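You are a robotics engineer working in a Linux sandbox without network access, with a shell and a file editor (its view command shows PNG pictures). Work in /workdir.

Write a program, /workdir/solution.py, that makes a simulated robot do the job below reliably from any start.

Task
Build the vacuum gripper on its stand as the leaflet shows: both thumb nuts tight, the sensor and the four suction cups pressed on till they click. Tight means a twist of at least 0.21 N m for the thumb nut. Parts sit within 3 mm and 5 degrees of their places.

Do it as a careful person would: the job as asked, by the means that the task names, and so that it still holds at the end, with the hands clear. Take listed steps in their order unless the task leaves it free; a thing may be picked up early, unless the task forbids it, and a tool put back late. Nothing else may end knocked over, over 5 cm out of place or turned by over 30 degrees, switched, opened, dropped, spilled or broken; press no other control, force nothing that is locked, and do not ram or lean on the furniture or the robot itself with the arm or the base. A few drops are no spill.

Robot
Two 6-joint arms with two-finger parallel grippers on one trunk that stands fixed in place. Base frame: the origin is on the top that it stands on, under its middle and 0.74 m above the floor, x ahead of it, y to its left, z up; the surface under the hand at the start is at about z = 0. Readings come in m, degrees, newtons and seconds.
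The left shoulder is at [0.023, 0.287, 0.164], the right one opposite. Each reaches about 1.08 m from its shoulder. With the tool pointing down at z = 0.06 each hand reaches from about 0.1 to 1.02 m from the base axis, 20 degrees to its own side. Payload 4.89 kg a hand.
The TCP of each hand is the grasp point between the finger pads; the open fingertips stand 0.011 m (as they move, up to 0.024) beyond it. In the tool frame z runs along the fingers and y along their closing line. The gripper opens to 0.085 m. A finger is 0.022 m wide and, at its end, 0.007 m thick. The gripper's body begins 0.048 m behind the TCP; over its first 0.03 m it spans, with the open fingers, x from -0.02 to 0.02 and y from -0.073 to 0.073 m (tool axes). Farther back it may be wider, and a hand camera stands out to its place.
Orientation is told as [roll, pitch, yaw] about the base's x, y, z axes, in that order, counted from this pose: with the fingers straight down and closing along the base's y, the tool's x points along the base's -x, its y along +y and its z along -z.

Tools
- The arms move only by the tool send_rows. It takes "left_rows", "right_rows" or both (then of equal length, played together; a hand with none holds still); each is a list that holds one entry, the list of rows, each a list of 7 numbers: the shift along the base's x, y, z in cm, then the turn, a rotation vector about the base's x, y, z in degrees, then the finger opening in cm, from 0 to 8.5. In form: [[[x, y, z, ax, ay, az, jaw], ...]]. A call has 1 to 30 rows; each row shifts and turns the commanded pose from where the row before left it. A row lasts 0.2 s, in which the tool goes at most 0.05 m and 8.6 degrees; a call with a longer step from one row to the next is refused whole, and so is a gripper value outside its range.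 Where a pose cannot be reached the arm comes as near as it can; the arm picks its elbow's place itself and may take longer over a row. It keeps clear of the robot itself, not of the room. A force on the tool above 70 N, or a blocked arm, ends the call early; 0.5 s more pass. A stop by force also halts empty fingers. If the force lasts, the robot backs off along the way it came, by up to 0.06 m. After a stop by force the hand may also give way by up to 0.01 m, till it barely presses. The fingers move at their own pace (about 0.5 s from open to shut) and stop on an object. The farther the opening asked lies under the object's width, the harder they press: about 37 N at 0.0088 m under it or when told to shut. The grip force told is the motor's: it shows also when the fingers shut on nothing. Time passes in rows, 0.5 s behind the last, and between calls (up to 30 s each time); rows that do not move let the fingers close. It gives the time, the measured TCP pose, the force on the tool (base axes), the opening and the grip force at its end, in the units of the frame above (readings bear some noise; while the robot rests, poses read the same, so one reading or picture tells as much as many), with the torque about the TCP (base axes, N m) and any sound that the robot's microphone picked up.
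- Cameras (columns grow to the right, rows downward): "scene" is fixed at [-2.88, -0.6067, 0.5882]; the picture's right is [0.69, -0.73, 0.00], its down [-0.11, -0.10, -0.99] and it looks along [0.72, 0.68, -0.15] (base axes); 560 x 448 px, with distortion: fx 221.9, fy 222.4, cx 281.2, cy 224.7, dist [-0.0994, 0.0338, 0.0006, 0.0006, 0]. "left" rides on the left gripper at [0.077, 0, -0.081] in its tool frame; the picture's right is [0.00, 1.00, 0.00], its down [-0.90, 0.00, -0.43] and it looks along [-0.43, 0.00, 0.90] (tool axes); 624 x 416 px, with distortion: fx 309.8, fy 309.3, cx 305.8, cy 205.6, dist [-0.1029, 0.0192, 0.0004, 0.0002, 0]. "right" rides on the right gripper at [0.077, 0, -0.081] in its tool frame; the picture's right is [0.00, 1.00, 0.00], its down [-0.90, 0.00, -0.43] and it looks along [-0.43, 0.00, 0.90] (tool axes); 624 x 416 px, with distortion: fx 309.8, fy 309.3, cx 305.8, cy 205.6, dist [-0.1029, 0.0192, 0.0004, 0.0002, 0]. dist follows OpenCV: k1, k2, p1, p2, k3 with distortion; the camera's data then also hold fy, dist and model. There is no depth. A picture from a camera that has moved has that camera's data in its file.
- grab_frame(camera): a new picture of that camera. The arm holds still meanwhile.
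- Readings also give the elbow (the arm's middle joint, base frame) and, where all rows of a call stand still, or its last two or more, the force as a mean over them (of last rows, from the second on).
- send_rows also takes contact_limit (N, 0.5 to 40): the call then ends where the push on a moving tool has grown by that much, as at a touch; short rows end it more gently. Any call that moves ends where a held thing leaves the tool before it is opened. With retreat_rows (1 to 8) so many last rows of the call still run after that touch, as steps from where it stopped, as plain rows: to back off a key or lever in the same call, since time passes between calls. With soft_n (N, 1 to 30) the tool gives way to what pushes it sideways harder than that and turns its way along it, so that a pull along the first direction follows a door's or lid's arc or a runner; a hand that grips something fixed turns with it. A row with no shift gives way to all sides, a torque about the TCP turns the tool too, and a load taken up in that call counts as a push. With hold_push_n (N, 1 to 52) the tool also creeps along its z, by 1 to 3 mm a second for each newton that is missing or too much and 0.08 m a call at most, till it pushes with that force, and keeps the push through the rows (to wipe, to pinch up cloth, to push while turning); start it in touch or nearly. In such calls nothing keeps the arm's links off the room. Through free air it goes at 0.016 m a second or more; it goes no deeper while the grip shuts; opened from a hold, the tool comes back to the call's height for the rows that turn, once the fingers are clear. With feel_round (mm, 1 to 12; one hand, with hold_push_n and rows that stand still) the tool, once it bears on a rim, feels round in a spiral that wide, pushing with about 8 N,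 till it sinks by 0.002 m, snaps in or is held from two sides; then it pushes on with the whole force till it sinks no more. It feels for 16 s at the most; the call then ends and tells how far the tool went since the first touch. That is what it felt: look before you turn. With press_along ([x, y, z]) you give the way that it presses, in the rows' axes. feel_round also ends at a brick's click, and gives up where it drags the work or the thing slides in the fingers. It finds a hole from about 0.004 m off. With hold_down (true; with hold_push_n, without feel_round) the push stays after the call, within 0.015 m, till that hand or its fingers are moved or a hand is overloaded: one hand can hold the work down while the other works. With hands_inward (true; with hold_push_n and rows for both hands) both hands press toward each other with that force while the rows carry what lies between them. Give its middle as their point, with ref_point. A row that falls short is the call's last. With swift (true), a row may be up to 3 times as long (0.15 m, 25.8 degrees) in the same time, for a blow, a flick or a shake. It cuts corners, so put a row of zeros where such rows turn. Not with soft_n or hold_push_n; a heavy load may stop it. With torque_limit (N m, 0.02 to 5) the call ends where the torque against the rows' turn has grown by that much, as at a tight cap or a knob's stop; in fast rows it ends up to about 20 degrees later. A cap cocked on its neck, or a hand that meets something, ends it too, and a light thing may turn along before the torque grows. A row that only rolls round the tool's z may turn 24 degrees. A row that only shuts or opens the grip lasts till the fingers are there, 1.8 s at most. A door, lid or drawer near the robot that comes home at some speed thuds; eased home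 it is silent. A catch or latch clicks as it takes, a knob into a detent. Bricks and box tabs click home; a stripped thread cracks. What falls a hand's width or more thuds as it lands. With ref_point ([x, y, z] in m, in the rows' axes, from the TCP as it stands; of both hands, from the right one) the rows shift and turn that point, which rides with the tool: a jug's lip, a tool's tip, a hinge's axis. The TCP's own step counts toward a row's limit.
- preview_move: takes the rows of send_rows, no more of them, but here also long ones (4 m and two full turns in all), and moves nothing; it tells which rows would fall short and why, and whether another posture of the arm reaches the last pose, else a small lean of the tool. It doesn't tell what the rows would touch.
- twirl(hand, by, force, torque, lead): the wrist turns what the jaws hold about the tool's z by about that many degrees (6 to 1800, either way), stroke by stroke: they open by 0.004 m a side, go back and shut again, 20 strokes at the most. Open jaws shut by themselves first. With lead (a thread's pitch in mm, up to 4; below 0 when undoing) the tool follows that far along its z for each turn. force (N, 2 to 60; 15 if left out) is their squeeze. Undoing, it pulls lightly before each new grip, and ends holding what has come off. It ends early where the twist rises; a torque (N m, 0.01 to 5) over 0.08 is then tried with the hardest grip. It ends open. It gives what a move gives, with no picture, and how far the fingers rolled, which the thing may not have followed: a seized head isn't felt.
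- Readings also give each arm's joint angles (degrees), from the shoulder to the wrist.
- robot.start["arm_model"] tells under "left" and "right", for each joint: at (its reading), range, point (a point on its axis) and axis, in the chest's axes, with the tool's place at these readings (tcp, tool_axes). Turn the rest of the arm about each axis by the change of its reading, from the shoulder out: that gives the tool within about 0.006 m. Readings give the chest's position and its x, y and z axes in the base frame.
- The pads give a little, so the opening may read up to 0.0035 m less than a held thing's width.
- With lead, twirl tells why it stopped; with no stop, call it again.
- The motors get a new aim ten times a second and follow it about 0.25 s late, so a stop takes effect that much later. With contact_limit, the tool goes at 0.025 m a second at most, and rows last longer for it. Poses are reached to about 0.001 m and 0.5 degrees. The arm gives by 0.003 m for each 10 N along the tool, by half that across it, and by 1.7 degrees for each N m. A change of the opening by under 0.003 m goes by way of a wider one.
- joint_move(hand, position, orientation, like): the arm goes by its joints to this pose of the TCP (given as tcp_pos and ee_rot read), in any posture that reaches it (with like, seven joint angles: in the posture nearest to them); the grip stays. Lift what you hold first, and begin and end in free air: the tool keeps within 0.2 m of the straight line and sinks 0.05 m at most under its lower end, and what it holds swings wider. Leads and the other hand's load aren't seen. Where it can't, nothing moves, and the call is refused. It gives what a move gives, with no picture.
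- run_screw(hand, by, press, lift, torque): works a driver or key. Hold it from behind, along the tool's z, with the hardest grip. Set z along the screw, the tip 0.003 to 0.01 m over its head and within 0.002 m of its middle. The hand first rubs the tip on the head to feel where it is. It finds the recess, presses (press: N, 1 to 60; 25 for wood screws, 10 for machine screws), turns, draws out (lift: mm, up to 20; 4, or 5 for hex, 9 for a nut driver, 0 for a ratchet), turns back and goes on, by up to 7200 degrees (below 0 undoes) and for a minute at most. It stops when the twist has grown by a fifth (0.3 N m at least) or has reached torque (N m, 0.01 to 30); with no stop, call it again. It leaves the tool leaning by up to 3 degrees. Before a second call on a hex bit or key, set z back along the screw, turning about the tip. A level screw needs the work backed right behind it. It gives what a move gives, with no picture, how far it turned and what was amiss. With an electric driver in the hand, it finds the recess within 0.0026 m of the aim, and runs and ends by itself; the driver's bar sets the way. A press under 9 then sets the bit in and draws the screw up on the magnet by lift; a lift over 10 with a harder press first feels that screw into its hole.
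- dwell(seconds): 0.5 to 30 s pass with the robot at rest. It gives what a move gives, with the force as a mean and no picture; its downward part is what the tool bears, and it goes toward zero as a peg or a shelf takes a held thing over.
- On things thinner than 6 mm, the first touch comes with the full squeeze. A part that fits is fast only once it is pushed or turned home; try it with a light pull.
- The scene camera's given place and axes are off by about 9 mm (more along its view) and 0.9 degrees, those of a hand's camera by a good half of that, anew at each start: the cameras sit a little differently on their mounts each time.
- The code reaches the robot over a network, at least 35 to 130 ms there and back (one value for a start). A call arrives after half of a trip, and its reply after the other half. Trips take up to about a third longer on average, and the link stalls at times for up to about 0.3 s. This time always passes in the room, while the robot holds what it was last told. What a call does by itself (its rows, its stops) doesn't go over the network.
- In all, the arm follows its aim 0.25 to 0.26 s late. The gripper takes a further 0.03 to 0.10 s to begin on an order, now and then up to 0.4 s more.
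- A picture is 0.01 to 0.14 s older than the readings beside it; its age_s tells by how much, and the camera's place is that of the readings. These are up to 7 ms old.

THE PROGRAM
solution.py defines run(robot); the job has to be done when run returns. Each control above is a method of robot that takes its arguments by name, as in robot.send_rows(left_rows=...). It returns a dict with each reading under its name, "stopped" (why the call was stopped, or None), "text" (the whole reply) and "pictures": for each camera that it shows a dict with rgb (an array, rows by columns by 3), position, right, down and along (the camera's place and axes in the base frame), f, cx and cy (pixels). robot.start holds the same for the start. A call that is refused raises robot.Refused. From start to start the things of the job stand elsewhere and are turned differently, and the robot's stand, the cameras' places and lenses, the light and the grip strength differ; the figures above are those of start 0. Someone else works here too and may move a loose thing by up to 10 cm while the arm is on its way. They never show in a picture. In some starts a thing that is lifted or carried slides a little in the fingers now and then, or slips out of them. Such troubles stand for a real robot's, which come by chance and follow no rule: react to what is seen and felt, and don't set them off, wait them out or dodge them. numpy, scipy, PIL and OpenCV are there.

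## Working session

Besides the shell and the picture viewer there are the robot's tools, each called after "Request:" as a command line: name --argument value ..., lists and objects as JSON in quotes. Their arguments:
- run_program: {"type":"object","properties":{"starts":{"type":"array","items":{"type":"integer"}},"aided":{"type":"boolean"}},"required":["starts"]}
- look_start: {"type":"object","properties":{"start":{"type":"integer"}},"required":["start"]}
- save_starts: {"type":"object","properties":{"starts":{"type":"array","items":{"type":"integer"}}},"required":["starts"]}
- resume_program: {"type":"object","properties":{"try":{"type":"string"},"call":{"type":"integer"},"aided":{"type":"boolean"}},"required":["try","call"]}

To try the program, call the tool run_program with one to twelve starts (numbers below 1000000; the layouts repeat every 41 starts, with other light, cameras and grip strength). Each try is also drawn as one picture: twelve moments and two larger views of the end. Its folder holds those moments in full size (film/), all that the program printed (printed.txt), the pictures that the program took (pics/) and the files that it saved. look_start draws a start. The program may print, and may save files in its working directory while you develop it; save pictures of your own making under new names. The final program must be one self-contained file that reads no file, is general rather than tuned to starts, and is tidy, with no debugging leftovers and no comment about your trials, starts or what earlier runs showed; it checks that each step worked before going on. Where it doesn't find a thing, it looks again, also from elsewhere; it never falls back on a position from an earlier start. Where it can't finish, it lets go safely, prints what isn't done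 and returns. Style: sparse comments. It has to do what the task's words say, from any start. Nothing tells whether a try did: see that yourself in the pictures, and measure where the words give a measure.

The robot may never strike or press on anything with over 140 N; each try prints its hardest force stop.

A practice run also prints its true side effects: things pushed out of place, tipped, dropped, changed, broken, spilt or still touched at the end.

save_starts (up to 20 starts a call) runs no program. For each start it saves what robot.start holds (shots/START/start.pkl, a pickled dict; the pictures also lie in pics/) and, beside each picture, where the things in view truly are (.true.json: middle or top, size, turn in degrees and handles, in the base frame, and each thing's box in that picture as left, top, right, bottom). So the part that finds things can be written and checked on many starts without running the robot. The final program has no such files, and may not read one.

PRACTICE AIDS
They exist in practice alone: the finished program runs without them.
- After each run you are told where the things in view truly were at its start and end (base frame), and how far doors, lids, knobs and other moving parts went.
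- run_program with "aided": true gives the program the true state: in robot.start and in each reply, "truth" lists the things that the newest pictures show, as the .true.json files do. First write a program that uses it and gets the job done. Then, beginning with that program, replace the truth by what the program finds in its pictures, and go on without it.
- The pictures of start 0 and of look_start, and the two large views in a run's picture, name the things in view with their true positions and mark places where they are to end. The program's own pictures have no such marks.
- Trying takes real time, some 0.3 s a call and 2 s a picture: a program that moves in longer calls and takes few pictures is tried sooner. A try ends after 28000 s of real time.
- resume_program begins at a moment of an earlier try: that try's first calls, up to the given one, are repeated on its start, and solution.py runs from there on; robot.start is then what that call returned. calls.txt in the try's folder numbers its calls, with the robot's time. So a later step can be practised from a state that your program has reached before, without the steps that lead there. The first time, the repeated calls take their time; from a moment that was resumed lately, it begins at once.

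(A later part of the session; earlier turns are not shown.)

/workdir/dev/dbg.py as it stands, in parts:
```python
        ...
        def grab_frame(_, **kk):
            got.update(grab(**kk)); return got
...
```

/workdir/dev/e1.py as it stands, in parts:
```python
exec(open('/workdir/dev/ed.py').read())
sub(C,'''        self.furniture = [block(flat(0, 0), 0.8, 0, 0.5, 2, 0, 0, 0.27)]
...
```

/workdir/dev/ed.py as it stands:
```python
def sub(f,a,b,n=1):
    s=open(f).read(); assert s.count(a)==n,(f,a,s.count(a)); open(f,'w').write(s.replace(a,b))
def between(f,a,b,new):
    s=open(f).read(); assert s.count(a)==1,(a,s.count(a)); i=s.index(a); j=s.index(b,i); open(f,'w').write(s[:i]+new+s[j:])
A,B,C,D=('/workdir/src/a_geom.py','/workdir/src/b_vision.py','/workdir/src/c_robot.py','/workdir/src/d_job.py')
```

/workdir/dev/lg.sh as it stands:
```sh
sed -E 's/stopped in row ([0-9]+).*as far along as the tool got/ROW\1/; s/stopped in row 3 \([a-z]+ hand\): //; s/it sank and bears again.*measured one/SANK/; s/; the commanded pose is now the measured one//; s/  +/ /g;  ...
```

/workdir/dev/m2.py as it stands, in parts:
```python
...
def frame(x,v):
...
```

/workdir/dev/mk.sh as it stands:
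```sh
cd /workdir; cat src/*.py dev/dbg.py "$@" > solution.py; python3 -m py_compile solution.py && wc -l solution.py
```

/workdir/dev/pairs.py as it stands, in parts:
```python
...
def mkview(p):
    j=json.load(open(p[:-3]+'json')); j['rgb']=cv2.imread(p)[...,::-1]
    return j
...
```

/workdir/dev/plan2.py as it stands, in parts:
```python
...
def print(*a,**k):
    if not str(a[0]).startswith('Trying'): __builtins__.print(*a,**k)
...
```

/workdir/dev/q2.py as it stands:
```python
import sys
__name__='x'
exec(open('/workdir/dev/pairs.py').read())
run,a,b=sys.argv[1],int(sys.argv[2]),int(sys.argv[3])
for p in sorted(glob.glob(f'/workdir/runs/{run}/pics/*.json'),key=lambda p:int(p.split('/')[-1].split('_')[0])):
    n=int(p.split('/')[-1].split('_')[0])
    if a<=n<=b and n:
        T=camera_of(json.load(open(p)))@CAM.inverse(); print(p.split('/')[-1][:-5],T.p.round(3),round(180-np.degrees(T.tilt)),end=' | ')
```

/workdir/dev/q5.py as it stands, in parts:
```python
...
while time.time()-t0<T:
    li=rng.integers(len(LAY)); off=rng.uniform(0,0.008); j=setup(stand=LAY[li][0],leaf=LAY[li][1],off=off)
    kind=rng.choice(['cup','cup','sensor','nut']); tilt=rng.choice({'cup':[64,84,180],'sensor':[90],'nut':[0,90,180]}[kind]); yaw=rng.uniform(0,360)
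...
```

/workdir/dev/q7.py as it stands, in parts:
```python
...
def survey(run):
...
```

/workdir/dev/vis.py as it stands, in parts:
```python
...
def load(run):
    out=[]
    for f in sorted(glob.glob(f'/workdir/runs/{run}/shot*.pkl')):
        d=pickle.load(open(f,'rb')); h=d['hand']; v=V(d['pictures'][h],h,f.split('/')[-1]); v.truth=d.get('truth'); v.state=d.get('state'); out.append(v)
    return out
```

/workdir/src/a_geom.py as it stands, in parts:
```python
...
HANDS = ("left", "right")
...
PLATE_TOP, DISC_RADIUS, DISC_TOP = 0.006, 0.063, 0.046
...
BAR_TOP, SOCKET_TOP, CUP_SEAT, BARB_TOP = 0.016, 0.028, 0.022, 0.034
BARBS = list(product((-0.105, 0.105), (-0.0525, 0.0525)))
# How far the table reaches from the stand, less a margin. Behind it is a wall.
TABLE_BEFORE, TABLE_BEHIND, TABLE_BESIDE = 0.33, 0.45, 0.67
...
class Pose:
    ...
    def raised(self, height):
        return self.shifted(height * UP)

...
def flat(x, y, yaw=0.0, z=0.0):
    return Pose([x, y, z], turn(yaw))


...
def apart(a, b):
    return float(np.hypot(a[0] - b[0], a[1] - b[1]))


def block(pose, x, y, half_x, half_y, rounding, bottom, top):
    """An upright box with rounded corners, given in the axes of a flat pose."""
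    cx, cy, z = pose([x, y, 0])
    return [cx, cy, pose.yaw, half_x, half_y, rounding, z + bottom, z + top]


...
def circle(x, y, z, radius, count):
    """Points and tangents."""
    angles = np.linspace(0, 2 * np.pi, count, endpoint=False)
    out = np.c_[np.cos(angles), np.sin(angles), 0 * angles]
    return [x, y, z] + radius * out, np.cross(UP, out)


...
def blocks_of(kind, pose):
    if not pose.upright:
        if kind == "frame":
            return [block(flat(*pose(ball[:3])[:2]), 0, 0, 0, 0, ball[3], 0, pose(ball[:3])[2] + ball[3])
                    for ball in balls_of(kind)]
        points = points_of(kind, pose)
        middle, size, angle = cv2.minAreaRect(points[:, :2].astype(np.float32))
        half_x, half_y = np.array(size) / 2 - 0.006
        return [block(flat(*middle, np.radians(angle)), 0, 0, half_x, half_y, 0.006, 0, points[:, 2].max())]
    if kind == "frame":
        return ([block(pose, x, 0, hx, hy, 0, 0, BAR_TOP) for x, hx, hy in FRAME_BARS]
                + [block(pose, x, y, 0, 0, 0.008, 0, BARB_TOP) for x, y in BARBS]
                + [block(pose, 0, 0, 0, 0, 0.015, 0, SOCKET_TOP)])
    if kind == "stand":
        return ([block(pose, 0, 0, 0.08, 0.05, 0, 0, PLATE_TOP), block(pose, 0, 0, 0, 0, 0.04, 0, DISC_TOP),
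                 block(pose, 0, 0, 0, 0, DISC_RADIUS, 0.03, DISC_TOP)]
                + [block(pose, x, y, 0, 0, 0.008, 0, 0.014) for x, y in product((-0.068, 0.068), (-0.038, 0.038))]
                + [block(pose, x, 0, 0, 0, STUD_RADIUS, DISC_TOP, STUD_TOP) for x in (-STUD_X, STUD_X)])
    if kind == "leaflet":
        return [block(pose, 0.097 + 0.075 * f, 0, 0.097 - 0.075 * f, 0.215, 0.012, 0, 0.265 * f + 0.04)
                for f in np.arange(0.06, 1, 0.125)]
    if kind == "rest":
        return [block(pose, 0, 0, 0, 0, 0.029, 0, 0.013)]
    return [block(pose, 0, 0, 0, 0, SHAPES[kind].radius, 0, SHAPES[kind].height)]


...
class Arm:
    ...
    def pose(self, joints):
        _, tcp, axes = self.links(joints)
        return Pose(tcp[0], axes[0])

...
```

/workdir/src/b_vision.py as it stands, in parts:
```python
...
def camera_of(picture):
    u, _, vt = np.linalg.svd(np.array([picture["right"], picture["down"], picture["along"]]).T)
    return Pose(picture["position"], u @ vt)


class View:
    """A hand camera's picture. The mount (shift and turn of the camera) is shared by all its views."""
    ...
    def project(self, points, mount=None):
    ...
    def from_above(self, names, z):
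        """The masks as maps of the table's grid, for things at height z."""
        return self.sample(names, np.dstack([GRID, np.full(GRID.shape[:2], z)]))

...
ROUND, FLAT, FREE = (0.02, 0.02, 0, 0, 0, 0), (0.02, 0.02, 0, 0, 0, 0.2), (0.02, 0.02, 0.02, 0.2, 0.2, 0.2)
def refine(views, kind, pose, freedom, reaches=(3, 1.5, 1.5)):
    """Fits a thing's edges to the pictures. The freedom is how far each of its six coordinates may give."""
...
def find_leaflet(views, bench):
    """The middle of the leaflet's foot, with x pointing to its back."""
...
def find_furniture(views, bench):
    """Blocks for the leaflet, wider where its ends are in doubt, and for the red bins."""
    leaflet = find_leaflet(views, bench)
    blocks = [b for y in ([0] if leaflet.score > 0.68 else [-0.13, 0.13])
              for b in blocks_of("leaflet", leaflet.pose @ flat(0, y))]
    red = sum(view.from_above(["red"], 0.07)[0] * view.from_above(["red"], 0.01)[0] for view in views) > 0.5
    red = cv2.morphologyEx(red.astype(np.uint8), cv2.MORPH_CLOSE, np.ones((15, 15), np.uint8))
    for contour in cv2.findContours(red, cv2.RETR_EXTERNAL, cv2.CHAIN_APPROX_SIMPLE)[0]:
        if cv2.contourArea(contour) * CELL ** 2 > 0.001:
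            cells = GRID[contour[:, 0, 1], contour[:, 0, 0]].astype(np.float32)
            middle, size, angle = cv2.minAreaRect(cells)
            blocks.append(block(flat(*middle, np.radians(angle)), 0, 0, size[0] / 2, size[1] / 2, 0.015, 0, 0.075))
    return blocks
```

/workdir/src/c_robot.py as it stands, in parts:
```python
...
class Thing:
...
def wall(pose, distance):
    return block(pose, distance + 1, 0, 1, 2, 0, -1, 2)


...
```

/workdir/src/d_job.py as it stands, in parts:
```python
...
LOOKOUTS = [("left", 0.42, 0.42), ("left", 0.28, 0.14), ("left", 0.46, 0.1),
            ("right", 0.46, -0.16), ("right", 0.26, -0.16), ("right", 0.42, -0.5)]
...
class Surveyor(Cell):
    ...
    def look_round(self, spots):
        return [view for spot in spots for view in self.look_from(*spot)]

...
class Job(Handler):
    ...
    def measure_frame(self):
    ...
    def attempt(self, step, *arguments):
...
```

```bash
cd /workdir && python3 - <<'E'
exec(open('dev/ed.py').read())
sub(A,'''        return [block(pose, 0.097 + 0.075 * f, 0, 0.097 - 0.075 * f, 0.215, 0.012, 0, 0.265 * f + 0.04)
                for f in np.arange(0.06, 1, 0.125)]
''','''        heights = 0.29 * np.linspace(0, 1, 13) ** 1.6
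        fronts = LEAFLET_SLOPE * heights + np.maximum(0.008 - 0.1 * heights, -0.004)
        return [block(pose, (LEAFLET_DEPTH + front) / 2, 0, (LEAFLET_DEPTH - front) / 2, 0.215, 0.012, 0, top)
                for front, top in zip(fronts, heights[1:])]
''')
sub(A,'''# How far the table reaches''','''LEAFLET_DEPTH, LEAFLET_SLOPE = 0.194, 0.566
# How far the table reaches''')
sub(B,'''    blocks = [b for y in ([0] if leaflet.score > 0.68 else [-0.13, 0.13])
              for b in blocks_of("leaflet", leaflet.pose @ flat(0, y))]
''','''    if leaflet.score > 0.68:
        blocks = blocks_of("leaflet", refine(views, "leaflet", leaflet.pose, FLAT, (5, 3, 1.5))[0])
    else:
        blocks = [b for y in (-0.13, 0.13) for b in blocks_of("leaflet", leaflet.pose @ flat(-0.005, y))]
''')
E
cat > dev/q8.py <<'E'
__name__='y'
exec(open('/workdir/dev/q7.py').read())
run='/workdir/runs/064_start121'
views,bench,sp,mounts=survey(run); L=find_leaflet(views,bench); P,s=refine(views,'leaflet',L.pose,FLAT,(5,3,1.5))
pickle.dump(dict(mounts=mounts,stand=(sp.p,sp.R),bench=(bench.p,bench.R),furniture=find_furniture(views,bench)),open('/workdir/dev/s121.pkl','wb'))
print(P.p,np.degrees(P.yaw),sp.p,mounts)
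ims=[]
for n in ('544_right','564_left'):
    p=mkview(f'{run}/pics/{n}.png'); views.insert(0,View(p,mounts[n[4:]],(camera_of(p)(np.array([[0,0.3,0.2]])),np.array([0.01]))))
for v in views[:3]+views[5:6]:
    im=cv2.resize(v.rgb.astype(np.uint8)[...,::-1],None,fx=1.4,fy=1.4)
    z=np.linspace(0,0.265,30); y=np.linspace(-.21,.21,40)
    pts=np.vstack([np.c_[0.566*z,0*z+s,z] for s in (-.21,.21)]+[np.c_[0*y,y,0*y],np.c_[0*y+.15,y,0*y+.265]])
    for q in v.project(P(pts)): cv2.circle(im,tuple(np.round(1.4*q).astype(int).tolist()),1,(0,0,255),-1)
    ims.append(im)
cv2.imwrite('/workdir/pics/m.png',np.vstack([np.hstack(ims[:2]),np.hstack(ims[2:])]))
E
sed -i 's/off=rng.uniform(0,0.008)/off=rng.uniform(-0.003,0.001)/' dev/q5.py
export OMP_NUM_THREADS=1; (python3 dev/q5.py 1 80 > /tmp/a.txt & (python3 dev/q8.py; python3 dev/q5.py 2 70 > /tmp/b.txt); wait); cat /tmp/a.txt /tmp/b.txt | sort -k2,3 | paste - - -
```

```text
[0.5367 0.1454 0.    ] -3.7084215458293373 [ 0.2952 -0.0003  0.    ] {'left': array([-0.0004,  0.0013,  0.0025, -0.0113,  0.0002, -0.0022]), 'right': array([-0.0016, -0.0032,  0.0049, -0.0133,  0.0024,  0.0014])}
0 cup 180 139 1 0.19 grasp 	0 cup 180 238 0 -0.1 grasp 	1 cup 180 346 -1 0.09 grasp 
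3 cup 180 15 0 -0.08 none 1	3 cup 180 183 -2 0.0 grasp 	3 cup 180 5 1 -0.08 none 1
4 cup 180 242 -1 0.17 grasp 	4 cup 180 245 -2 0.14 grasp 	5 cup 180 122 -1 0.01 grasp 
5 cup 180 41 -2 -0.19 grasp 	0 cup 64 18 -1 -0.04 grasp 	1 cup 64 147 -1 0.02 grasp 
2 cup 64 102 -3 -0.07 ASLAY 0	3 cup 64 162 0 -0.0 grasp 	3 cup 64 26 -2 -0.1 grasp 
4 cup 64 279 -1 0.12 grasp 	0 cup 84 137 -3 0.09 grasp 	0 cup 84 253 -3 -0.02 grasp 
2 cup 84 21 0 0.19 grasp 	4 cup 84 114 -2 0.08 grasp 	4 cup 84 94 -1 -0.03 grasp 
5 cup 84 307 -3 0.04 grasp 	5 cup 84 33 -2 0.04 grasp 	5 cup 84 53 -1 -0.12 grasp 
0 nut 0 221 -1 -0.09 grasp 	1 nut 0 174 1 0.16 none 1	2 nut 0 48 -2 -0.04 grasp 
4 nut 0 20 0 -0.09 grasp 	4 nut 0 75 1 0.03 grasp 	5 nut 0 232 -2 0.09 grasp 
0 nut 180 71 -2 0.2 grasp 	4 nut 180 194 -3 -0.07 grasp 	4 nut 180 23 -2 0.13 grasp 
5 nut 180 135 0 -0.03 grasp 	5 nut 180 347 -1 -0.04 grasp 	0 nut 90 283 -2 -0.08 grasp 
2 nut 90 221 -1 0.13 none 1	2 nut 90 230 -2 0.12 ASLAY 1	5 nut 90 246 -2 0.11 grasp 
5 nut 90 39 -1 -0.16 grasp 	5 nut 90 83 -2 0.14 grasp 	0 sensor 90 182 -1 0.19 grasp 
0 sensor 90 211 0 0.14 grasp 	0 sensor 90 45 -2 0.09 grasp 	1 sensor 90 54 -1 -0.03 grasp 
1 sensor 90 58 -2 0.19 grasp 	2 sensor 90 14 1 0.01 grasp 	2 sensor 90 161 0 -0.05 grasp 
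2 sensor 90 224 -3 0.11 grasp 	2 sensor 90 270 -2 -0.09 grasp 	2 sensor 90 52 1 0.18 grasp 
3 sensor 90 176 -1 -0.11 grasp 	3 sensor 90 186 -1 0.04 grasp 	3 sensor 90 279 1 -0.07 none 1
3 sensor 90 312 -1 0.05 grasp 	3 sensor 90 337 -1 0.1 grasp 	4 sensor 90 147 0 -0.12 grasp 
4 sensor 90 228 -1 0.19 grasp 	4 sensor 90 316 0 -0.01 grasp 	4 sensor 90 69 -2 -0.17 grasp 
5 sensor 90 330 0 0.08 grasp 	5 sensor 90 67 -1 -0.06 grasp 	
```

View /workdir/pics/m.png

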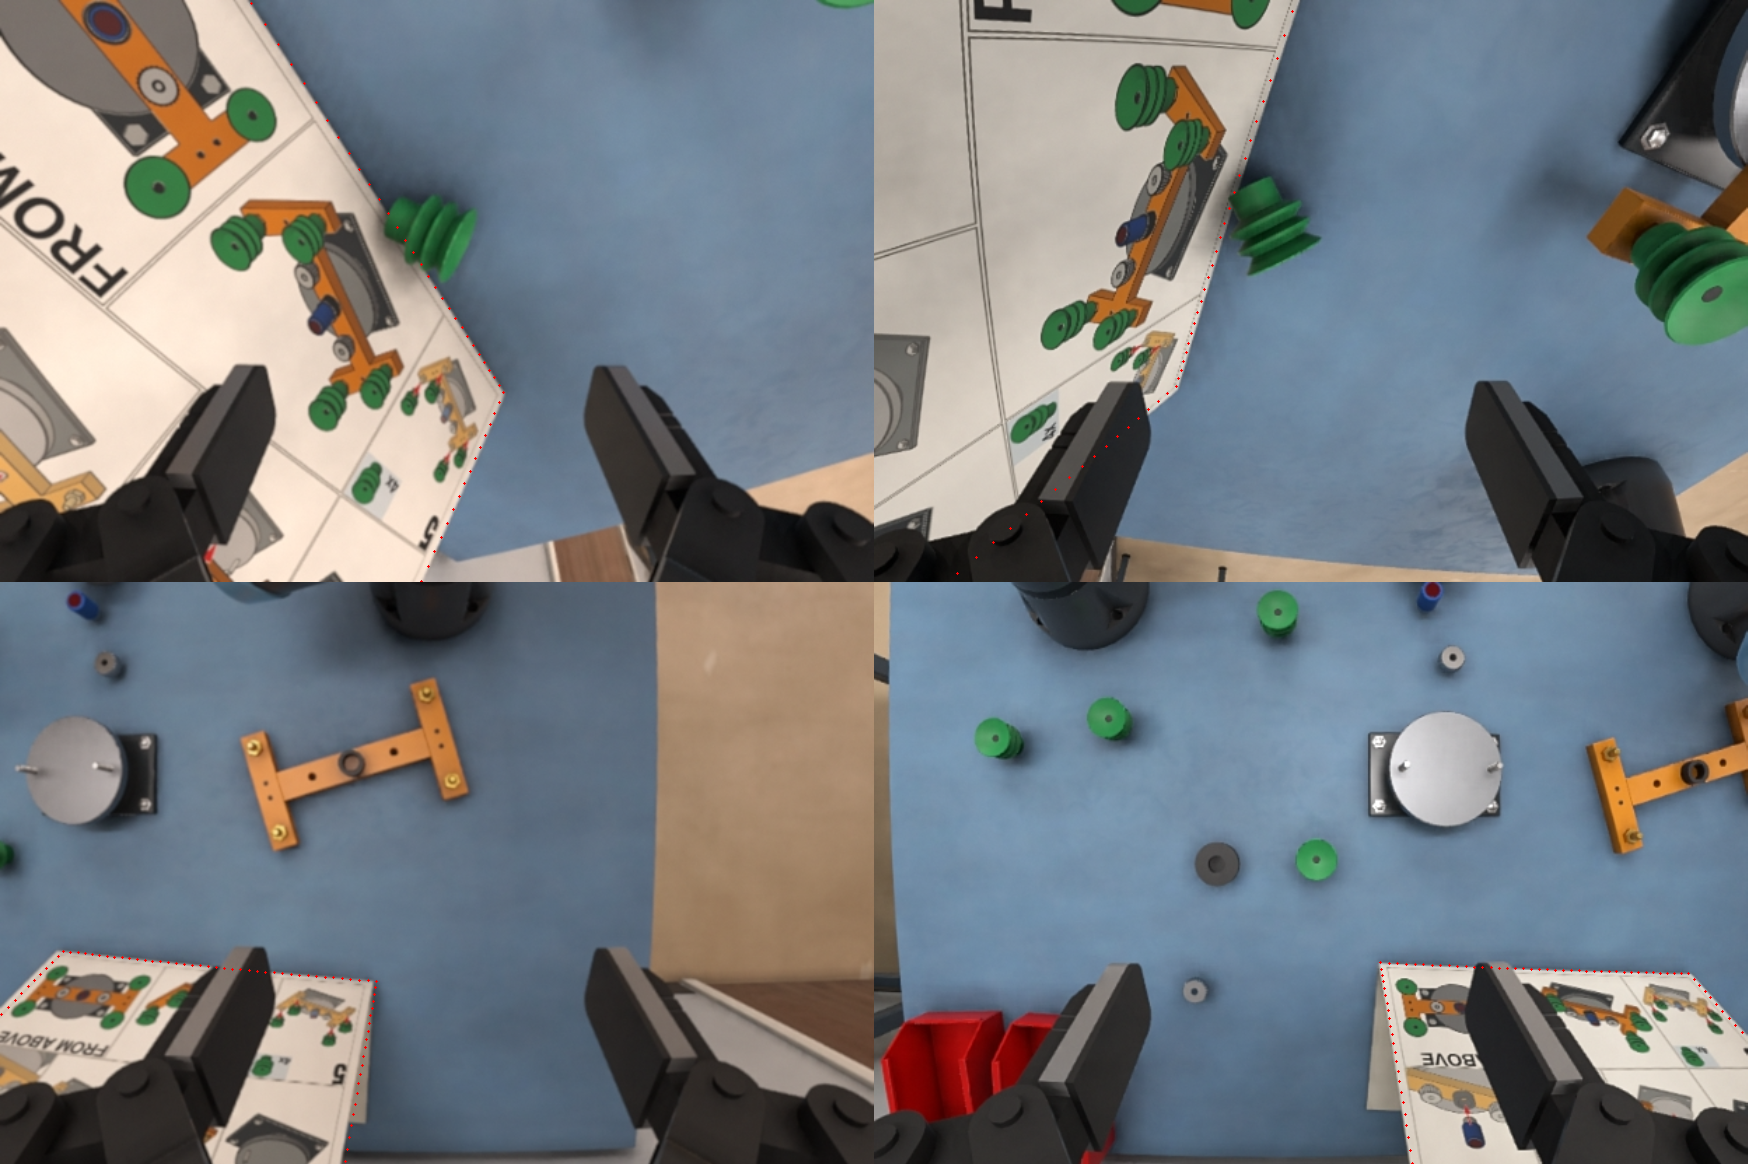

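```bash
cd /workdir && python3 - <<'E'
import glob,pickle,numpy as np
ps=sorted((p for p in glob.glob('runs/064_start121/pics/*.png') if '/000_' not in p),key=lambda p:int(p.split('/')[-1].split('_')[0]))
g=[l for l in open('runs/064_start121/calls.txt') if 'grab' in l]
print(len(ps),len(g),[(p[-13:],l) for p,l in zip(ps,g) if '/54' in p])
d=pickle.load(open('dev/s121.pkl','rb'))
L=lambda a:np.array(a).tolist()
open('dev/x_121.py','w').write(f'''

def run(robot):
    st=dict(robot.start); st['pictures']={{h:robot.grab_frame(camera=h)['pictures'][h] for h in HANDS}}
    robot.start=st
    j=Job(robot)
    j.mounts={{h:np.array(m) for h,m in { {h:L(m) for h,m in d['mounts'].items()} }.items()}}
    j.bench=Pose({L(d['bench'][0])},np.array({L(d['bench'][1])})); j.walls=[wall(j.bench,TABLE_BEHIND)]
    j.furniture={L(d['furniture'])}+blocks_of('rest',flat(0.4,-0.26))
    sp=Pose({L(d['stand'][0])},np.array({L(d['stand'][1])}))
    j.stand=Thing('stand',sp,1,False); j.frame=Thing('frame',sp.raised(DISC_TOP),0,False)
    near=lambda s:apart(s.p,[0.243,0.105])
    seats=lambda:sorted((j.frame.pose@flat(x,y,z=CUP_SEAT) for x,y in BARBS),key=near)
    j.things=[j.stand,j.frame,Thing('sensor',j.frame.pose.raised(BAR_TOP),0,False)]+[Thing('cup',s,0,False) for s in seats()[1:]]+[Thing('nut',j.frame.pose@flat(x,0,z=BAR_TOP),0,False) for x in (-.05,.05)]
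    for v in j.look_round(LOOKOUTS[2:5]): j.bare|=v.from_above(["table"], 0.0)[0] > 0.5
    j.measure_frame()
    j.lost=Thing('cup',flat(0.3,0.09))
    try: j.attempt(j.press_on,'cup',seats()[0],BARB_TOP-CUP_SEAT); j.attempt(j.check_result); print('done')
    except Trouble as t: print('FAILED',t)
''')
E
grep -n "arm_model" src/*.py dev/res.py dev/_res.py | cut -c1-200 | head; sed -n 1,25p dev/res.py | cut -c1-220; sh dev/mk.sh dev/x_121.py
```

```text
153 153 [('541_right.png', '496 1116.3 s grab_frame\n'), ('544_right.png', '499 1119.8 s grab_frame\n')]
src/a_geom.py:310:        model = start["arm_model"][hand]
dev/res.py:24:    robot.start['arm_model']=ARM_MODEL
dev/_res.py:22:    robot.start['arm_model']=ARM_MODEL
import sys,base64,zlib
# res.py cpfile -> dev/_res.py
b=base64.b64encode(zlib.compress(open(sys.argv[1],'rb').read())).decode()
open('/workdir/dev/_res.py','w').write(open('/workdir/dev/am.py').read()+f"""
import zlib
_CP='{b}'
def restore(job):
    d,left=pickle.loads(zlib.decompress(base64.b64decode(_CP))); seen={{}}
    def dec(o):
        if isinstance(o,tuple):
            if o[0]=='Pose': return Pose(o[1],o[2])
            if o[0]=='tuple': return tuple(dec(v) for v in o[1])
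            if o[1] not in seen:
                t=Thing(None,None); t.__dict__.update(dec(o[2])); seen[o[1]]=t
            return seen[o[1]]
        if isinstance(o,dict): return {{k:dec(v) for k,v in o.items()}}
        if isinstance(o,list): return [dec(v) for v in o]
        return o
    d=dec(d); d['bare']=np.unpackbits(d['bare'])[:job.bare.size].reshape(job.bare.shape).astype(bool)
    job.__dict__.update(d); return left
def RESUME(job,steps): return steps[-restore(job):]
_init=Job.__init__
def init(self,robot):
    robot.start['arm_model']=ARM_MODEL
    self.robot=robot; pics=robot.start.get('pictures')
1966 solution.py
```

```bash
cd /workdir && sed -i "s/^    robot.start=st/    st['arm_model']=ARM_MODEL; robot.start=st/" dev/x_121.py && sh dev/mk.sh dev/am.py dev/x_121.py; df -h /workdir | tail -1
```

```text
1967 solution.py
/dev/vda        252G  3.8G   78G   5% /
```

Request:
resume_program --try "064_start121" --call 498

```text
start 121: the program ran to its end; ended at 1280 s after 85 calls; force stops 0; side effects: none; picture: runs/065_start121/film.png
truly, at the start (base frame, m): gripper frame middle [0.288, 0.329, 0.017], turned -73.0 degrees; thumb nut middle [0.552, -0.289, 0.01], turned -76.0 degrees; suction cup middle [0.115, -0.185, 0.021], turned -108.0 degrees; suction cup middle [0.232, -0.378, 0.021], turned 50.0 degrees; suction cup middle [0.395, -0.144, 0.021], turned -58.0 degrees; suction cup middle [0.249, -0.517, 0.021], turned -143.0 degrees; leaflet middle [0.631, 0.136, 0.133], turned -94.0 degrees; sensor rest middle [0.4, -0.26, 0.007], turned -90.0 degrees; parts bin middle [0.675, -0.46, 0.038], turned -92.0 degrees; parts bin middle [0.675, -0.6, 0.038], turned -87.0 degrees
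truly, at the end (base frame, m): gripper frame middle [0.294, 0.001, 0.063], turned -90.0 degrees; thumb nut middle [0.295, -0.05, 0.071], turned 104.0 degrees; thumb nut middle [0.295, 0.05, 0.071], turned -145.0 degrees; carton sensor middle [0.294, 0.001, 0.081], turned -94.0 degrees; suction cup middle [0.346, -0.104, 0.089], turned -78.0 degrees; suction cup middle [0.347, 0.106, 0.089], turned 154.0 degrees; suction cup middle [0.243, 0.106, 0.089], turned 33.0 degrees; suction cup middle [0.242, -0.104, 0.089], turned -120.0 degrees; sensor rest middle [0.4, -0.26, 0.007], turned -90.0 degrees; leaflet middle [0.632, 0.136, 0.133], turned -94.0 degrees
done
```

```bash
cd /workdir && W=200 sh dev/lg.sh runs/065_start121/log.txt; python3 dev/final.py; cp solution.py bak/sol_final4.py; cp -r src bak/src_066; diff bak/sol_final3.py solution.py
```

```text
[18] frame [-0.001 0.0012 0. 0. 0. -0.0052] 0.685546875
[30] examine cup [0.3 0.09 0.066] 4 [0.3467 0.1067 0.0865] 0 0 92 0.01 False
[30] truth []
[39] examine cup [0.5018 0.1815 0.018 ] 3 [0.5171 0.1741 0.02 ] 64 136 136 0.93 True
[39] truth []
[49] picked cup left 0.0485 0.05 20
[55] put cup 0 47 [0.448 0.202 0. ] -0.2 ROW24
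[65] picked cup left 0.0441 0.045 0
[71] grip cup 0.0 0.79
[78] ! snap ROW19
[78] over [0.9 0.2 0.1 0.1 0.1 -0. ] [1.6, 0.8, -2.1] ROW19 ['snap']
[83] final [('frame', 0.4, 0.73), ('sensor', 1.2, 0.74), ('cup', 0.6, 0.85), ('cup', 1.5, 0.93), ('cup', 1.8, 0.85), ('nut', 0.2, 1.0), ('nut', 0.2, 0.99), ('cup', 1.3, 0.96)]
unused ['run']
long [] lines 1840
41a42
> LEAFLET_DEPTH, LEAFLET_SLOPE = 0.194, 0.566
50a52,55
> class Missing(Trouble):
>     """A search of the whole table did not find a part."""
> 
> 
205,206c210,213
<         return [block(pose, 0.097 + 0.075 * f, 0, 0.097 - 0.075 * f, 0.215, 0.012, 0, 0.265 * f + 0.04)
<                 for f in np.arange(0.06, 1, 0.125)]
---
>         heights = 0.29 * np.linspace(0, 1, 13) ** 1.6
>         fronts = LEAFLET_SLOPE * heights + np.maximum(0.008 - 0.1 * heights, -0.004)
>         return [block(pose, (LEAFLET_DEPTH + front) / 2, 0, (LEAFLET_DEPTH - front) / 2, 0.215, 0.012, 0, top)
>                 for front, top in zip(fronts, heights[1:])]
541a549,550
>     elif kind == "leaflet":
>         lines = [(np.linspace([0, -0.2, 0], [0, 0.2, 0], 60), np.tile([0, 1, 0], (60, 1)))]
834,835c843,846
<     blocks = [b for y in ([0] if leaflet.score > 0.68 else [-0.13, 0.13])
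<               for b in blocks_of("leaflet", leaflet.pose @ flat(0, y))]
---
>     if leaflet.score > 0.68:
>         blocks = blocks_of("leaflet", refine(views, "leaflet", leaflet.pose, FLAT, (5, 3, 1.5))[0])
>     else:
>         blocks = [b for y in (-0.13, 0.13) for b in blocks_of("leaflet", leaflet.pose @ flat(-0.005, y))]
1338a1350
>         self.former_rest = None  # how the held part lay, moved to the origin
1342c1354
<         """Stances for gripping a part so that it can be set down upright (ending 0), on its side (1) or anyhow (2).
---
>         """Stances for gripping a part so that it can be set down upright (ending 0), on its side (1) or level (2).
1351c1363
<                    if any(way_up(rest) <= ending for rest in rests(kind, load.pose))]
---
>                    if ending is None or any(way_up(rest) <= ending for rest in rests(kind, load.pose))]
1366c1378,1380
<         return stances or self.grasps(thing, HANDS, blocks, LEANS, 2, rough=True)
---
>         for ending in (2, None):
>             stances = stances or self.grasps(thing, HANDS, blocks, LEANS, ending, rough=True)
>         return stances
1431a1446
>         self.former_rest = laid(kind, thing.pose.shifted(-middle_of(kind, thing.pose)))
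1497c1512
<         for rest, hands, spot in product(ways, choices, self.free_spots(kind, self.tool(hand).p)):
---
>         for rest, hands, spot in product(ways or [self.former_rest], choices, self.free_spots(kind, self.tool(hand).p)):
1585c1600
<                 raise Trouble(f"no loose {kind} is in sight")
---
>                 raise Missing(f"no loose {kind} is in sight")
1614c1629,1630
< PRESS, PULL, TRIES = 18, 13, 14
---
> PRESS, PULL = 18, 13
> TRIES, SEARCHES = 14, 2
1782a1799
>         searches_left = SEARCHES
1789c1806,1807
<                 if not tries_left:
---
>                 searches_left -= isinstance(trouble, Missing)
>                 if not (tries_left and searches_left):
```

```bash
cd /workdir && python3 - <<'E'
exec(open('dev/ed.py').read())
sub(D,'''        """Stances for gripping a part so that it can be set down upright (ending 0), on its side (1) or level (2).

        Rough grasps may''','''        """Stances for gripping a part.

        The ending is how it can at least be set down: upright (0), on its side (1), upside down (2), as it lay (None).
        Rough grasps may''')
E
python3 dev/final.py; cp solution.py bak/sol_final4.py; rm -rf bak/src_066; cp -r src bak/src_066; grep -n -E "LOG|pickle|open\(" solution.py
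```

```text
unused ['run']
long [] lines 1841
```

Request:
run_program --starts '[128,129,130,131,132,133,134,136,137,138,139,140]' --aided false

```text
start 128: the program ran to its end; ended at 764 s after 293 calls; force stops 0; side effects: none; picture: runs/066_start128/film.png
truly, at the start (base frame, m): gripper frame middle [0.275, 0.302, 0.017], turned -12.0 degrees; carton sensor middle [0.363, -0.423, 0.019], turned 78.0 degrees; suction cup middle [0.242, -0.194, 0.021], turned 134.0 degrees; suction cup middle [0.251, -0.331, 0.021], turned -94.0 degrees; suction cup middle [0.411, 0.116, 0.021], turned -163.0 degrees; leaflet middle [0.644, 0.001, 0.133], turned -86.0 degrees; sensor rest middle [0.4, -0.21, 0.007], turned -90.0 degrees; parts bin middle [0.675, -0.41, 0.038], turned -92.0 degrees
truly, at the end (base frame, m): gripper frame middle [0.294, 0.05, 0.063], turned -90.0 degrees; thumb nut middle [0.295, 0.0, 0.071], turned -85.0 degrees; thumb nut middle [0.295, 0.1, 0.071], turned 85.0 degrees; carton sensor middle [0.294, 0.05, 0.081], turned 167.0 degrees; suction cup middle [0.346, 0.155, 0.089], turned 149.0 degrees; suction cup middle [0.242, 0.155, 0.089], turned -64.0 degrees; suction cup middle [0.242, -0.055, 0.089], turned 6.0 degrees; suction cup middle [0.346, -0.055, 0.089], turned -179.0 degrees; sensor rest middle [0.4, -0.21, 0.007], turned -90.0 degrees; leaflet middle [0.644, 0.001, 0.133], turned -86.0 degrees
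The vacuum gripper is built.

start 129: the program ran to its end; ended at 850 s after 346 calls; force stops 0; side effects: none; picture: runs/066_start129/film.png
truly, at the start (base frame, m): gripper frame middle [0.241, 0.237, 0.017], turned -15.0 degrees; thumb nut middle [0.288, -0.146, 0.01], turned -80.0 degrees; thumb nut middle [0.179, -0.113, 0.01], turned -99.0 degrees; carton sensor middle [0.291, -0.39, 0.019], turned -174.0 degrees; suction cup middle [0.376, -0.334, 0.021], turned 172.0 degrees; suction cup middle [0.15, 0.013, 0.021], turned -178.0 degrees; suction cup middle [0.478, -0.144, 0.021], turned -58.0 degrees; suction cup middle [0.4, -0.137, 0.021], turned -4.0 degrees; leaflet middle [0.662, 0.131, 0.133], turned -90.0 degrees; sensor rest middle [0.4, -0.26, 0.007], turned -90.0 degrees; parts bin middle [0.675, -0.46, 0.038], turned -92.0 degrees; parts bin middle [0.675, -0.6, 0.038], turned -87.0 degrees
truly, at the end (base frame, m): gripper frame middle [0.296, 0.0, 0.063], turned 90.0 degrees; thumb nut middle [0.295, -0.05, 0.071], turned -79.0 degrees; thumb nut middle [0.295, 0.05, 0.071], turned 149.0 degrees; carton sensor middle [0.296, 0.0, 0.081], turned -180.0 degrees; suction cup middle [0.243, -0.105, 0.089], turned 173.0 degrees; suction cup middle [0.244, 0.105, 0.089], turned -89.0 degrees; suction cup middle [0.348, 0.105, 0.089], turned -29.0 degrees; suction cup middle [0.347, -0.105, 0.089], turned -1.0 degrees; sensor rest middle [0.4, -0.26, 0.007], turned -90.0 degrees; leaflet middle [0.662, 0.131, 0.133], turned -90.0 degrees
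Trying again: the nut slipped out of the fingers.
The vacuum gripper is built.

start 130: the program ran to its end; ended at 1018 s after 416 calls; force stops 0; side effects: none; picture: runs/066_start130/film.png
truly, at the start (base frame, m): gripper frame middle [0.272, 0.155, 0.017], turned 120.0 degrees; suction cup middle [0.477, -0.253, 0.021], turned -73.0 degrees; leaflet middle [0.538, 0.02, 0.133], turned -86.0 degrees; parts bin middle [0.675, -0.56, 0.038], turned -92.0 degrees; sensor rest middle [0.4, -0.36, 0.007], turned -90.0 degrees; parts bin middle [0.675, -0.7, 0.038], turned -87.0 degrees
truly, at the end (base frame, m): gripper frame middle [0.295, -0.099, 0.063], turned 90.0 degrees; thumb nut middle [0.295, -0.05, 0.071], turned 94.0 degrees; thumb nut middle [0.295, -0.15, 0.071], turned 46.0 degrees; carton sensor middle [0.295, -0.099, 0.081], turned -34.0 degrees; suction cup middle [0.242, 0.006, 0.089], turned 95.0 degrees; suction cup middle [0.346, 0.006, 0.089], turned -150.0 degrees; suction cup middle [0.347, -0.204, 0.089], turned 17.0 degrees; suction cup middle [0.243, -0.204, 0.089], turned 132.0 degrees; leaflet middle [0.539, 0.02, 0.133], turned -86.0 degrees; sensor rest middle [0.4, -0.36, 0.007], turned -90.0 degrees
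Trying again: the sensor slipped out of the fingers.
The vacuum gripper is built.

start 131: the program ran to its end; ended at 863 s after 371 calls; force stops 0; side effects: none; picture: runs/066_start131/film.png
truly, at the start (base frame, m): gripper frame middle [0.226, 0.186, 0.017], turned -28.0 degrees; thumb nut middle [0.437, -0.104, 0.01], turned 177.0 degrees; carton sensor middle [0.306, -0.296, 0.019], turned -109.0 degrees; suction cup middle [0.147, -0.127, 0.021], turned 20.0 degrees; suction cup middle [0.416, -0.202, 0.021], turned 127.0 degrees; suction cup middle [0.309, -0.439, 0.021], turned 132.0 degrees; leaflet middle [0.666, -0.056, 0.133], turned -92.0 degrees; parts bin middle [0.675, -0.56, 0.038], turned -92.0 degrees; parts bin middle [0.675, -0.7, 0.038], turned -87.0 degrees; sensor rest middle [0.4, -0.36, 0.007], turned -90.0 degrees
truly, at the end (base frame, m): gripper frame middle [0.295, -0.1, 0.063], turned -90.0 degrees; thumb nut middle [0.295, -0.15, 0.071], turned 28.0 degrees; thumb nut middle [0.295, -0.05, 0.071], turned -157.0 degrees; carton sensor middle [0.295, -0.1, 0.081], turned -49.0 degrees; suction cup middle [0.244, 0.005, 0.089], turned 50.0 degrees; suction cup middle [0.348, 0.005, 0.089], turned 157.0 degrees; suction cup middle [0.243, -0.205, 0.089], turned 0.0 degrees; suction cup middle [0.347, -0.205, 0.089], turned 120.0 degrees; leaflet middle [0.666, -0.056, 0.133], turned -92.0 degrees; sensor rest middle [0.4, -0.36, 0.007], turned -90.0 degrees
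Trying again: the cup does not lie as it did.
Trying again: the cup does not lie as it did.
The vacuum gripper is built.

start 132: the program ran to its end; ended at 803 s after 295 calls; force stops 0; side effects: none; picture: runs/066_start132/film.png
truly, at the start (base frame, m): gripper frame middle [0.394, 0.414, 0.017], turned -18.0 degrees; thumb nut middle [0.344, -0.261, 0.01], turned 173.0 degrees; thumb nut middle [0.209, -0.298, 0.01], turned -99.0 degrees; carton sensor middle [0.465, -0.047, 0.019], turned 163.0 degrees; suction cup middle [0.454, 0.203, 0.021], turned 155.0 degrees; suction cup middle [0.207, -0.16, 0.021], turned -121.0 degrees; suction cup middle [0.481, 0.1, 0.021], turned -138.0 degrees; suction cup middle [0.345, -0.018, 0.021], turned 116.0 degrees; leaflet middle [0.656, 0.153, 0.133], turned -88.0 degrees; sensor rest middle [0.4, -0.11, 0.007], turned -90.0 degrees; parts bin middle [0.675, -0.31, 0.038], turned -92.0 degrees
truly, at the end (base frame, m): gripper frame middle [0.295, 0.15, 0.063], turned -90.0 degrees; thumb nut middle [0.295, 0.1, 0.071], turned -128.0 degrees; thumb nut middle [0.295, 0.2, 0.071], turned -123.0 degrees; carton sensor middle [0.295, 0.15, 0.081], turned -166.0 degrees; suction cup middle [0.348, 0.045, 0.089], turned 140.0 degrees; suction cup middle [0.346, 0.255, 0.089], turned -46.0 degrees; suction cup middle [0.244, 0.045, 0.089], turned -180.0 degrees; suction cup middle [0.242, 0.255, 0.089], turned 116.0 degrees; sensor rest middle [0.4, -0.11, 0.007], turned -90.0 degrees; leaflet middle [0.656, 0.153, 0.133], turned -88.0 degrees
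The vacuum gripper is built.

start 133: the program ran to its end; ended at 883 s after 348 calls; force stops 0; side effects: none; picture: runs/066_start133/film.png
truly, at the start (base frame, m): gripper frame middle [0.267, 0.094, 0.017], turned -144.0 degrees; thumb nut middle [0.31, -0.474, 0.01], turned 125.0 degrees; carton sensor middle [0.389, -0.297, 0.019], turned 88.0 degrees; suction cup middle [0.246, -0.698, 0.021], turned -96.0 degrees; suction cup middle [0.358, -0.378, 0.021], turned -143.0 degrees; suction cup middle [0.503, -0.528, 0.021], turned -43.0 degrees; suction cup middle [0.389, -0.092, 0.021], turned 26.0 degrees; leaflet middle [0.613, -0.229, 0.133], turned -88.0 degrees
truly, at the end (base frame, m): gripper frame middle [0.294, -0.2, 0.063], turned -90.0 degrees; thumb nut middle [0.295, -0.15, 0.071], turned -126.0 degrees; thumb nut middle [0.295, -0.25, 0.071], turned -99.0 degrees; carton sensor middle [0.294, -0.2, 0.081], turned 149.0 degrees; suction cup middle [0.242, -0.095, 0.089], turned -5.0 degrees; suction cup middle [0.242, -0.305, 0.089], turned -172.0 degrees; suction cup middle [0.346, -0.095, 0.089], turned 17.0 degrees; suction cup middle [0.346, -0.305, 0.089], turned 35.0 degrees; leaflet middle [0.613, -0.229, 0.133], turned -88.0 degrees; sensor rest middle [0.4, -0.46, 0.007], turned -90.0 degrees
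Trying again: the nut did not come tight on the frame.
The vacuum gripper is built.

start 134: the program ran to its end; ended at 784 s after 304 calls; force stops 0; side effects: none; picture: runs/066_start134/film.png
truly, at the start (base frame, m): gripper frame middle [0.369, 0.339, 0.017], turned -130.0 degrees; carton sensor middle [0.019, -0.126, 0.019], turned 83.0 degrees; suction cup middle [0.191, 0.128, 0.021], turned 31.0 degrees; suction cup middle [0.42, 0.073, 0.021], turned 70.0 degrees; suction cup middle [0.161, 0.049, 0.021], turned -169.0 degrees; leaflet middle [0.639, 0.046, 0.133], turned -93.0 degrees; parts bin middle [0.675, -0.36, 0.038], turned -92.0 degrees; sensor rest middle [0.4, -0.16, 0.007], turned -90.0 degrees; parts bin middle [0.675, -0.5, 0.038], turned -87.0 degrees
truly, at the end (base frame, m): gripper frame middle [0.295, 0.101, 0.063], turned 90.0 degrees; thumb nut middle [0.295, 0.05, 0.071], turned 138.0 degrees; thumb nut middle [0.295, 0.15, 0.071], turned -38.0 degrees; carton sensor middle [0.295, 0.101, 0.081], turned 68.0 degrees; suction cup middle [0.242, -0.004, 0.089], turned 60.0 degrees; suction cup middle [0.346, -0.004, 0.089], turned 55.0 degrees; suction cup middle [0.243, 0.206, 0.089], turned 180.0 degrees; suction cup middle [0.347, 0.206, 0.089], turned -153.0 degrees; leaflet middle [0.639, 0.046, 0.133], turned -93.0 degrees; sensor rest middle [0.4, -0.16, 0.007], turned -90.0 degrees
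The vacuum gripper is built.

start 136: the program ran to its end; ended at 777 s after 288 calls; force stops 0; side effects: none; picture: runs/066_start136/film.png
truly, at the start (base frame, m): gripper frame middle [0.338, 0.562, 0.017], turned 127.0 degrees; thumb nut middle [0.131, -0.039, 0.01], turned -136.0 degrees; thumb nut middle [0.08, -0.097, 0.01], turned 180.0 degrees; carton sensor middle [0.192, 0.244, 0.019], turned 64.0 degrees; suction cup middle [0.086, -0.243, 0.021], turned -101.0 degrees; suction cup middle [0.073, 0.164, 0.021], turned -54.0 degrees; suction cup middle [0.343, -0.167, 0.021], turned 72.0 degrees; suction cup middle [0.177, -0.164, 0.021], turned 114.0 degrees; leaflet middle [0.612, 0.276, 0.133], turned -80.0 degrees; sensor rest middle [0.4, -0.06, 0.007], turned -90.0 degrees
truly, at the end (base frame, m): gripper frame middle [0.294, 0.201, 0.063], turned -90.0 degrees; thumb nut middle [0.295, 0.25, 0.071], turned 172.0 degrees; thumb nut middle [0.295, 0.15, 0.071], turned -174.0 degrees; carton sensor middle [0.294, 0.201, 0.081], turned 109.0 degrees; suction cup middle [0.243, 0.306, 0.089], turned 105.0 degrees; suction cup middle [0.347, 0.305, 0.089], turned -70.0 degrees; suction cup middle [0.346, 0.095, 0.089], turned 122.0 degrees; suction cup middle [0.242, 0.096, 0.089], turned 142.0 degrees; leaflet middle [0.612, 0.276, 0.133], turned -80.0 degrees; sensor rest middle [0.4, -0.06, 0.007], turned -90.0 degrees
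The vacuum gripper is built.

start 137: the program ran to its end; ended at 1106 s after 488 calls; force stops 0; side effects: none; picture: runs/066_start137/film.png
truly, at the start (base frame, m): gripper frame middle [0.36, 0.205, 0.017], turned -22.0 degrees; thumb nut middle [0.421, 0.006, 0.01], turned -23.0 degrees; suction cup middle [0.459, -0.093, 0.021], turned 142.0 degrees; leaflet middle [0.642, 0.099, 0.133], turned -98.0 degrees; parts bin middle [0.675, -0.55, 0.038], turned -87.0 degrees; parts bin middle [0.675, -0.41, 0.038], turned -92.0 degrees; sensor rest middle [0.4, -0.21, 0.007], turned -90.0 degrees
truly, at the end (base frame, m): gripper frame middle [0.296, 0.05, 0.063], turned -90.0 degrees; thumb nut middle [0.295, 0.0, 0.071], turned 13.0 degrees; thumb nut middle [0.295, 0.1, 0.071], turned 178.0 degrees; carton sensor middle [0.296, 0.05, 0.081], turned -97.0 degrees; suction cup middle [0.244, -0.055, 0.089], turned -122.0 degrees; suction cup middle [0.348, 0.155, 0.089], turned -124.0 degrees; suction cup middle [0.244, 0.155, 0.089], turned 7.0 degrees; suction cup middle [0.348, -0.055, 0.089], turned 39.0 degrees; leaflet middle [0.642, 0.099, 0.133], turned -98.0 degrees; sensor rest middle [0.4, -0.21, 0.007], turned -90.0 degrees
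Trying again: the cup slipped out of the fingers.
Trying again: the cup slipped out of the fingers.
Trying again: the cup slipped out of the fingers.
The vacuum gripper is built.

start 138: the program ran to its end; ended at 811 s after 302 calls; force stops 0; side effects: none; picture: runs/066_start138/film.png
truly, at the start (base frame, m): gripper frame middle [0.332, 0.356, 0.017], turned -139.0 degrees; thumb nut middle [0.322, -0.067, 0.01], turned -91.0 degrees; thumb nut middle [0.292, -0.212, 0.01], turned -157.0 degrees; carton sensor middle [0.393, 0.085, 0.019], turned -92.0 degrees; suction cup middle [0.224, -0.322, 0.021], turned 50.0 degrees; suction cup middle [0.418, -0.295, 0.021], turned -135.0 degrees; suction cup middle [0.399, -0.056, 0.021], turned -87.0 degrees; suction cup middle [0.247, -0.053, 0.021], turned -136.0 degrees; leaflet middle [0.621, 0.044, 0.133], turned -80.0 degrees; parts bin middle [0.675, -0.36, 0.038], turned -92.0 degrees; parts bin middle [0.675, -0.5, 0.038], turned -87.0 degrees; sensor rest middle [0.4, -0.16, 0.007], turned -90.0 degrees
truly, at the end (base frame, m): gripper frame middle [0.296, 0.101, 0.063], turned 90.0 degrees; thumb nut middle [0.295, 0.15, 0.071], turned -100.0 degrees; thumb nut middle [0.295, 0.05, 0.071], turned -104.0 degrees; carton sensor middle [0.296, 0.101, 0.081], turned -137.0 degrees; suction cup middle [0.243, 0.206, 0.089], turned 141.0 degrees; suction cup middle [0.244, -0.004, 0.089], turned -90.0 degrees; suction cup middle [0.347, 0.206, 0.089], turned -117.0 degrees; suction cup middle [0.348, -0.004, 0.089], turned -118.0 degrees; leaflet middle [0.621, 0.044, 0.133], turned -80.0 degrees; sensor rest middle [0.4, -0.16, 0.007], turned -90.0 degrees
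The vacuum gripper is built.

start 139: the program ran to its end; ended at 873 s after 316 calls; force stops 0; side effects: none; picture: runs/066_start139/film.png
truly, at the start (base frame, m): gripper frame middle [0.136, 0.174, 0.017], turned 2.0 degrees; thumb nut middle [0.429, -0.197, 0.01], turned -52.0 degrees; carton sensor middle [0.488, -0.286, 0.019], turned 126.0 degrees; suction cup middle [0.267, -0.468, 0.021], turned 14.0 degrees; suction cup middle [0.232, -0.588, 0.021], turned -61.0 degrees; suction cup middle [0.388, -0.468, 0.021], turned -180.0 degrees; leaflet middle [0.608, 0.006, 0.133], turned -100.0 degrees; sensor rest middle [0.4, -0.36, 0.007], turned -90.0 degrees
truly, at the end (base frame, m): gripper frame middle [0.295, -0.099, 0.063], turned 90.0 degrees; thumb nut middle [0.295, -0.05, 0.071], turned 71.0 degrees; thumb nut middle [0.295, -0.15, 0.071], turned -1.0 degrees; carton sensor middle [0.295, -0.099, 0.081], turned -174.0 degrees; suction cup middle [0.242, 0.005, 0.089], turned -162.0 degrees; suction cup middle [0.348, -0.204, 0.089], turned 0.0 degrees; suction cup middle [0.244, -0.205, 0.089], turned 43.0 degrees; suction cup middle [0.346, 0.006, 0.089], turned -104.0 degrees; leaflet middle [0.608, 0.006, 0.133], turned -100.0 degrees; sensor rest middle [0.4, -0.36, 0.007], turned -90.0 degrees
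The vacuum gripper is built.

start 140: the program ran to its end; ended at 816 s after 315 calls; force stops 0; side effects: none; picture: runs/066_start140/film.png
truly, at the start (base frame, m): gripper frame middle [0.32, 0.525, 0.017], turned 60.0 degrees; leaflet middle [0.524, -0.009, 0.133], turned -95.0 degrees; parts bin middle [0.625, -0.36, 0.038], turned -92.0 degrees
truly, at the end (base frame, m): gripper frame middle [0.244, 0.1, 0.063], turned -90.0 degrees; thumb nut middle [0.245, 0.05, 0.071], turned -56.0 degrees; thumb nut middle [0.245, 0.15, 0.071], turned -87.0 degrees; carton sensor middle [0.244, 0.1, 0.081], turned 74.0 degrees; suction cup middle [0.192, 0.205, 0.089], turned 80.0 degrees; suction cup middle [0.296, 0.205, 0.089], turned -93.0 degrees; suction cup middle [0.296, -0.005, 0.089], turned -147.0 degrees; suction cup middle [0.192, -0.005, 0.089], turned 158.0 degrees; leaflet middle [0.524, -0.009, 0.133], turned -95.0 degrees; sensor rest middle [0.35, -0.16, 0.007], turned -90.0 degrees
The vacuum gripper is built.
```

```bash
cd /workdir && grep -B3 -A5 twirl runs/066_start133/calls.txt | awk '{printf "%s:%s:%s  ", $1,$2,$4} /--/{print ""}'; echo; python3 dev/q2.py 066_start133 80 200
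```

```text
140:239.4:send_rows  141:241.2:send_rows  142:252.3:send_rows  143:284.7:twirl  144:285.5:send_rows  145:286.4:send_rows  146:289.4:send_rows  147:290.3:send_rows  148:291.3:send_rows  --::  
179:348.5:send_rows  180:350.1:send_rows  181:357.9:send_rows  182:420.1:twirl  183:421.4:send_rows  184:427.9:send_rows  185:429.1:send_rows  186:498.5:twirl  187:499.3:send_rows  188:502.2:send_rows  189:503.2:send_rows  190:504.1:send_rows  191:508.5:send_rows  --::  
210:536.6:send_rows  211:538.4:send_rows  212:543.5:send_rows  213:603.8:twirl  214:605.0:send_rows  215:611.6:send_rows  216:680.9:twirl  217:682.2:send_rows  218:685.9:send_rows  219:686.9:send_rows  220:688.3:send_rows  221:692.3:send_rows  
083_right [ 0.389 -0.298  0.16 ] 0 | 086_right [ 0.389 -0.297  0.095] 0 | 091_right [ 0.388 -0.298  0.04 ] 0 | 094_right [ 0.415 -0.246  0.16 ] 0 | 101_right [ 0.389 -0.09   0.153] 0 | 105_right [ 0.388 -0.092  0.092] 0 | 109_right [ 0.39  -0.092  0.035] 0 | 113_right [ 0.418 -0.02   0.156] 0 | 120_right [0.269 0.093 0.148] 0 | 123_right [0.265 0.094 0.083] 0 | 127_right [0.267 0.095 0.028] 0 | 133_right [ 0.297 -0.199  0.122] 1 | 150_left [ 0.106 -0.212  0.149] 0 | 153_left [ 0.105 -0.21   0.084] 0 | 157_left [ 0.106 -0.21   0.029] 0 | 163_left [ 0.294 -0.248  0.125] 0 | 179_left [ 0.416 -0.151  0.149] 0 | 190_right [ 0.416 -0.149  0.149] 0 | 193_right [ 0.415 -0.151  0.084] 0 | 197_right [ 0.416 -0.15   0.03 ] 0 | 
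```

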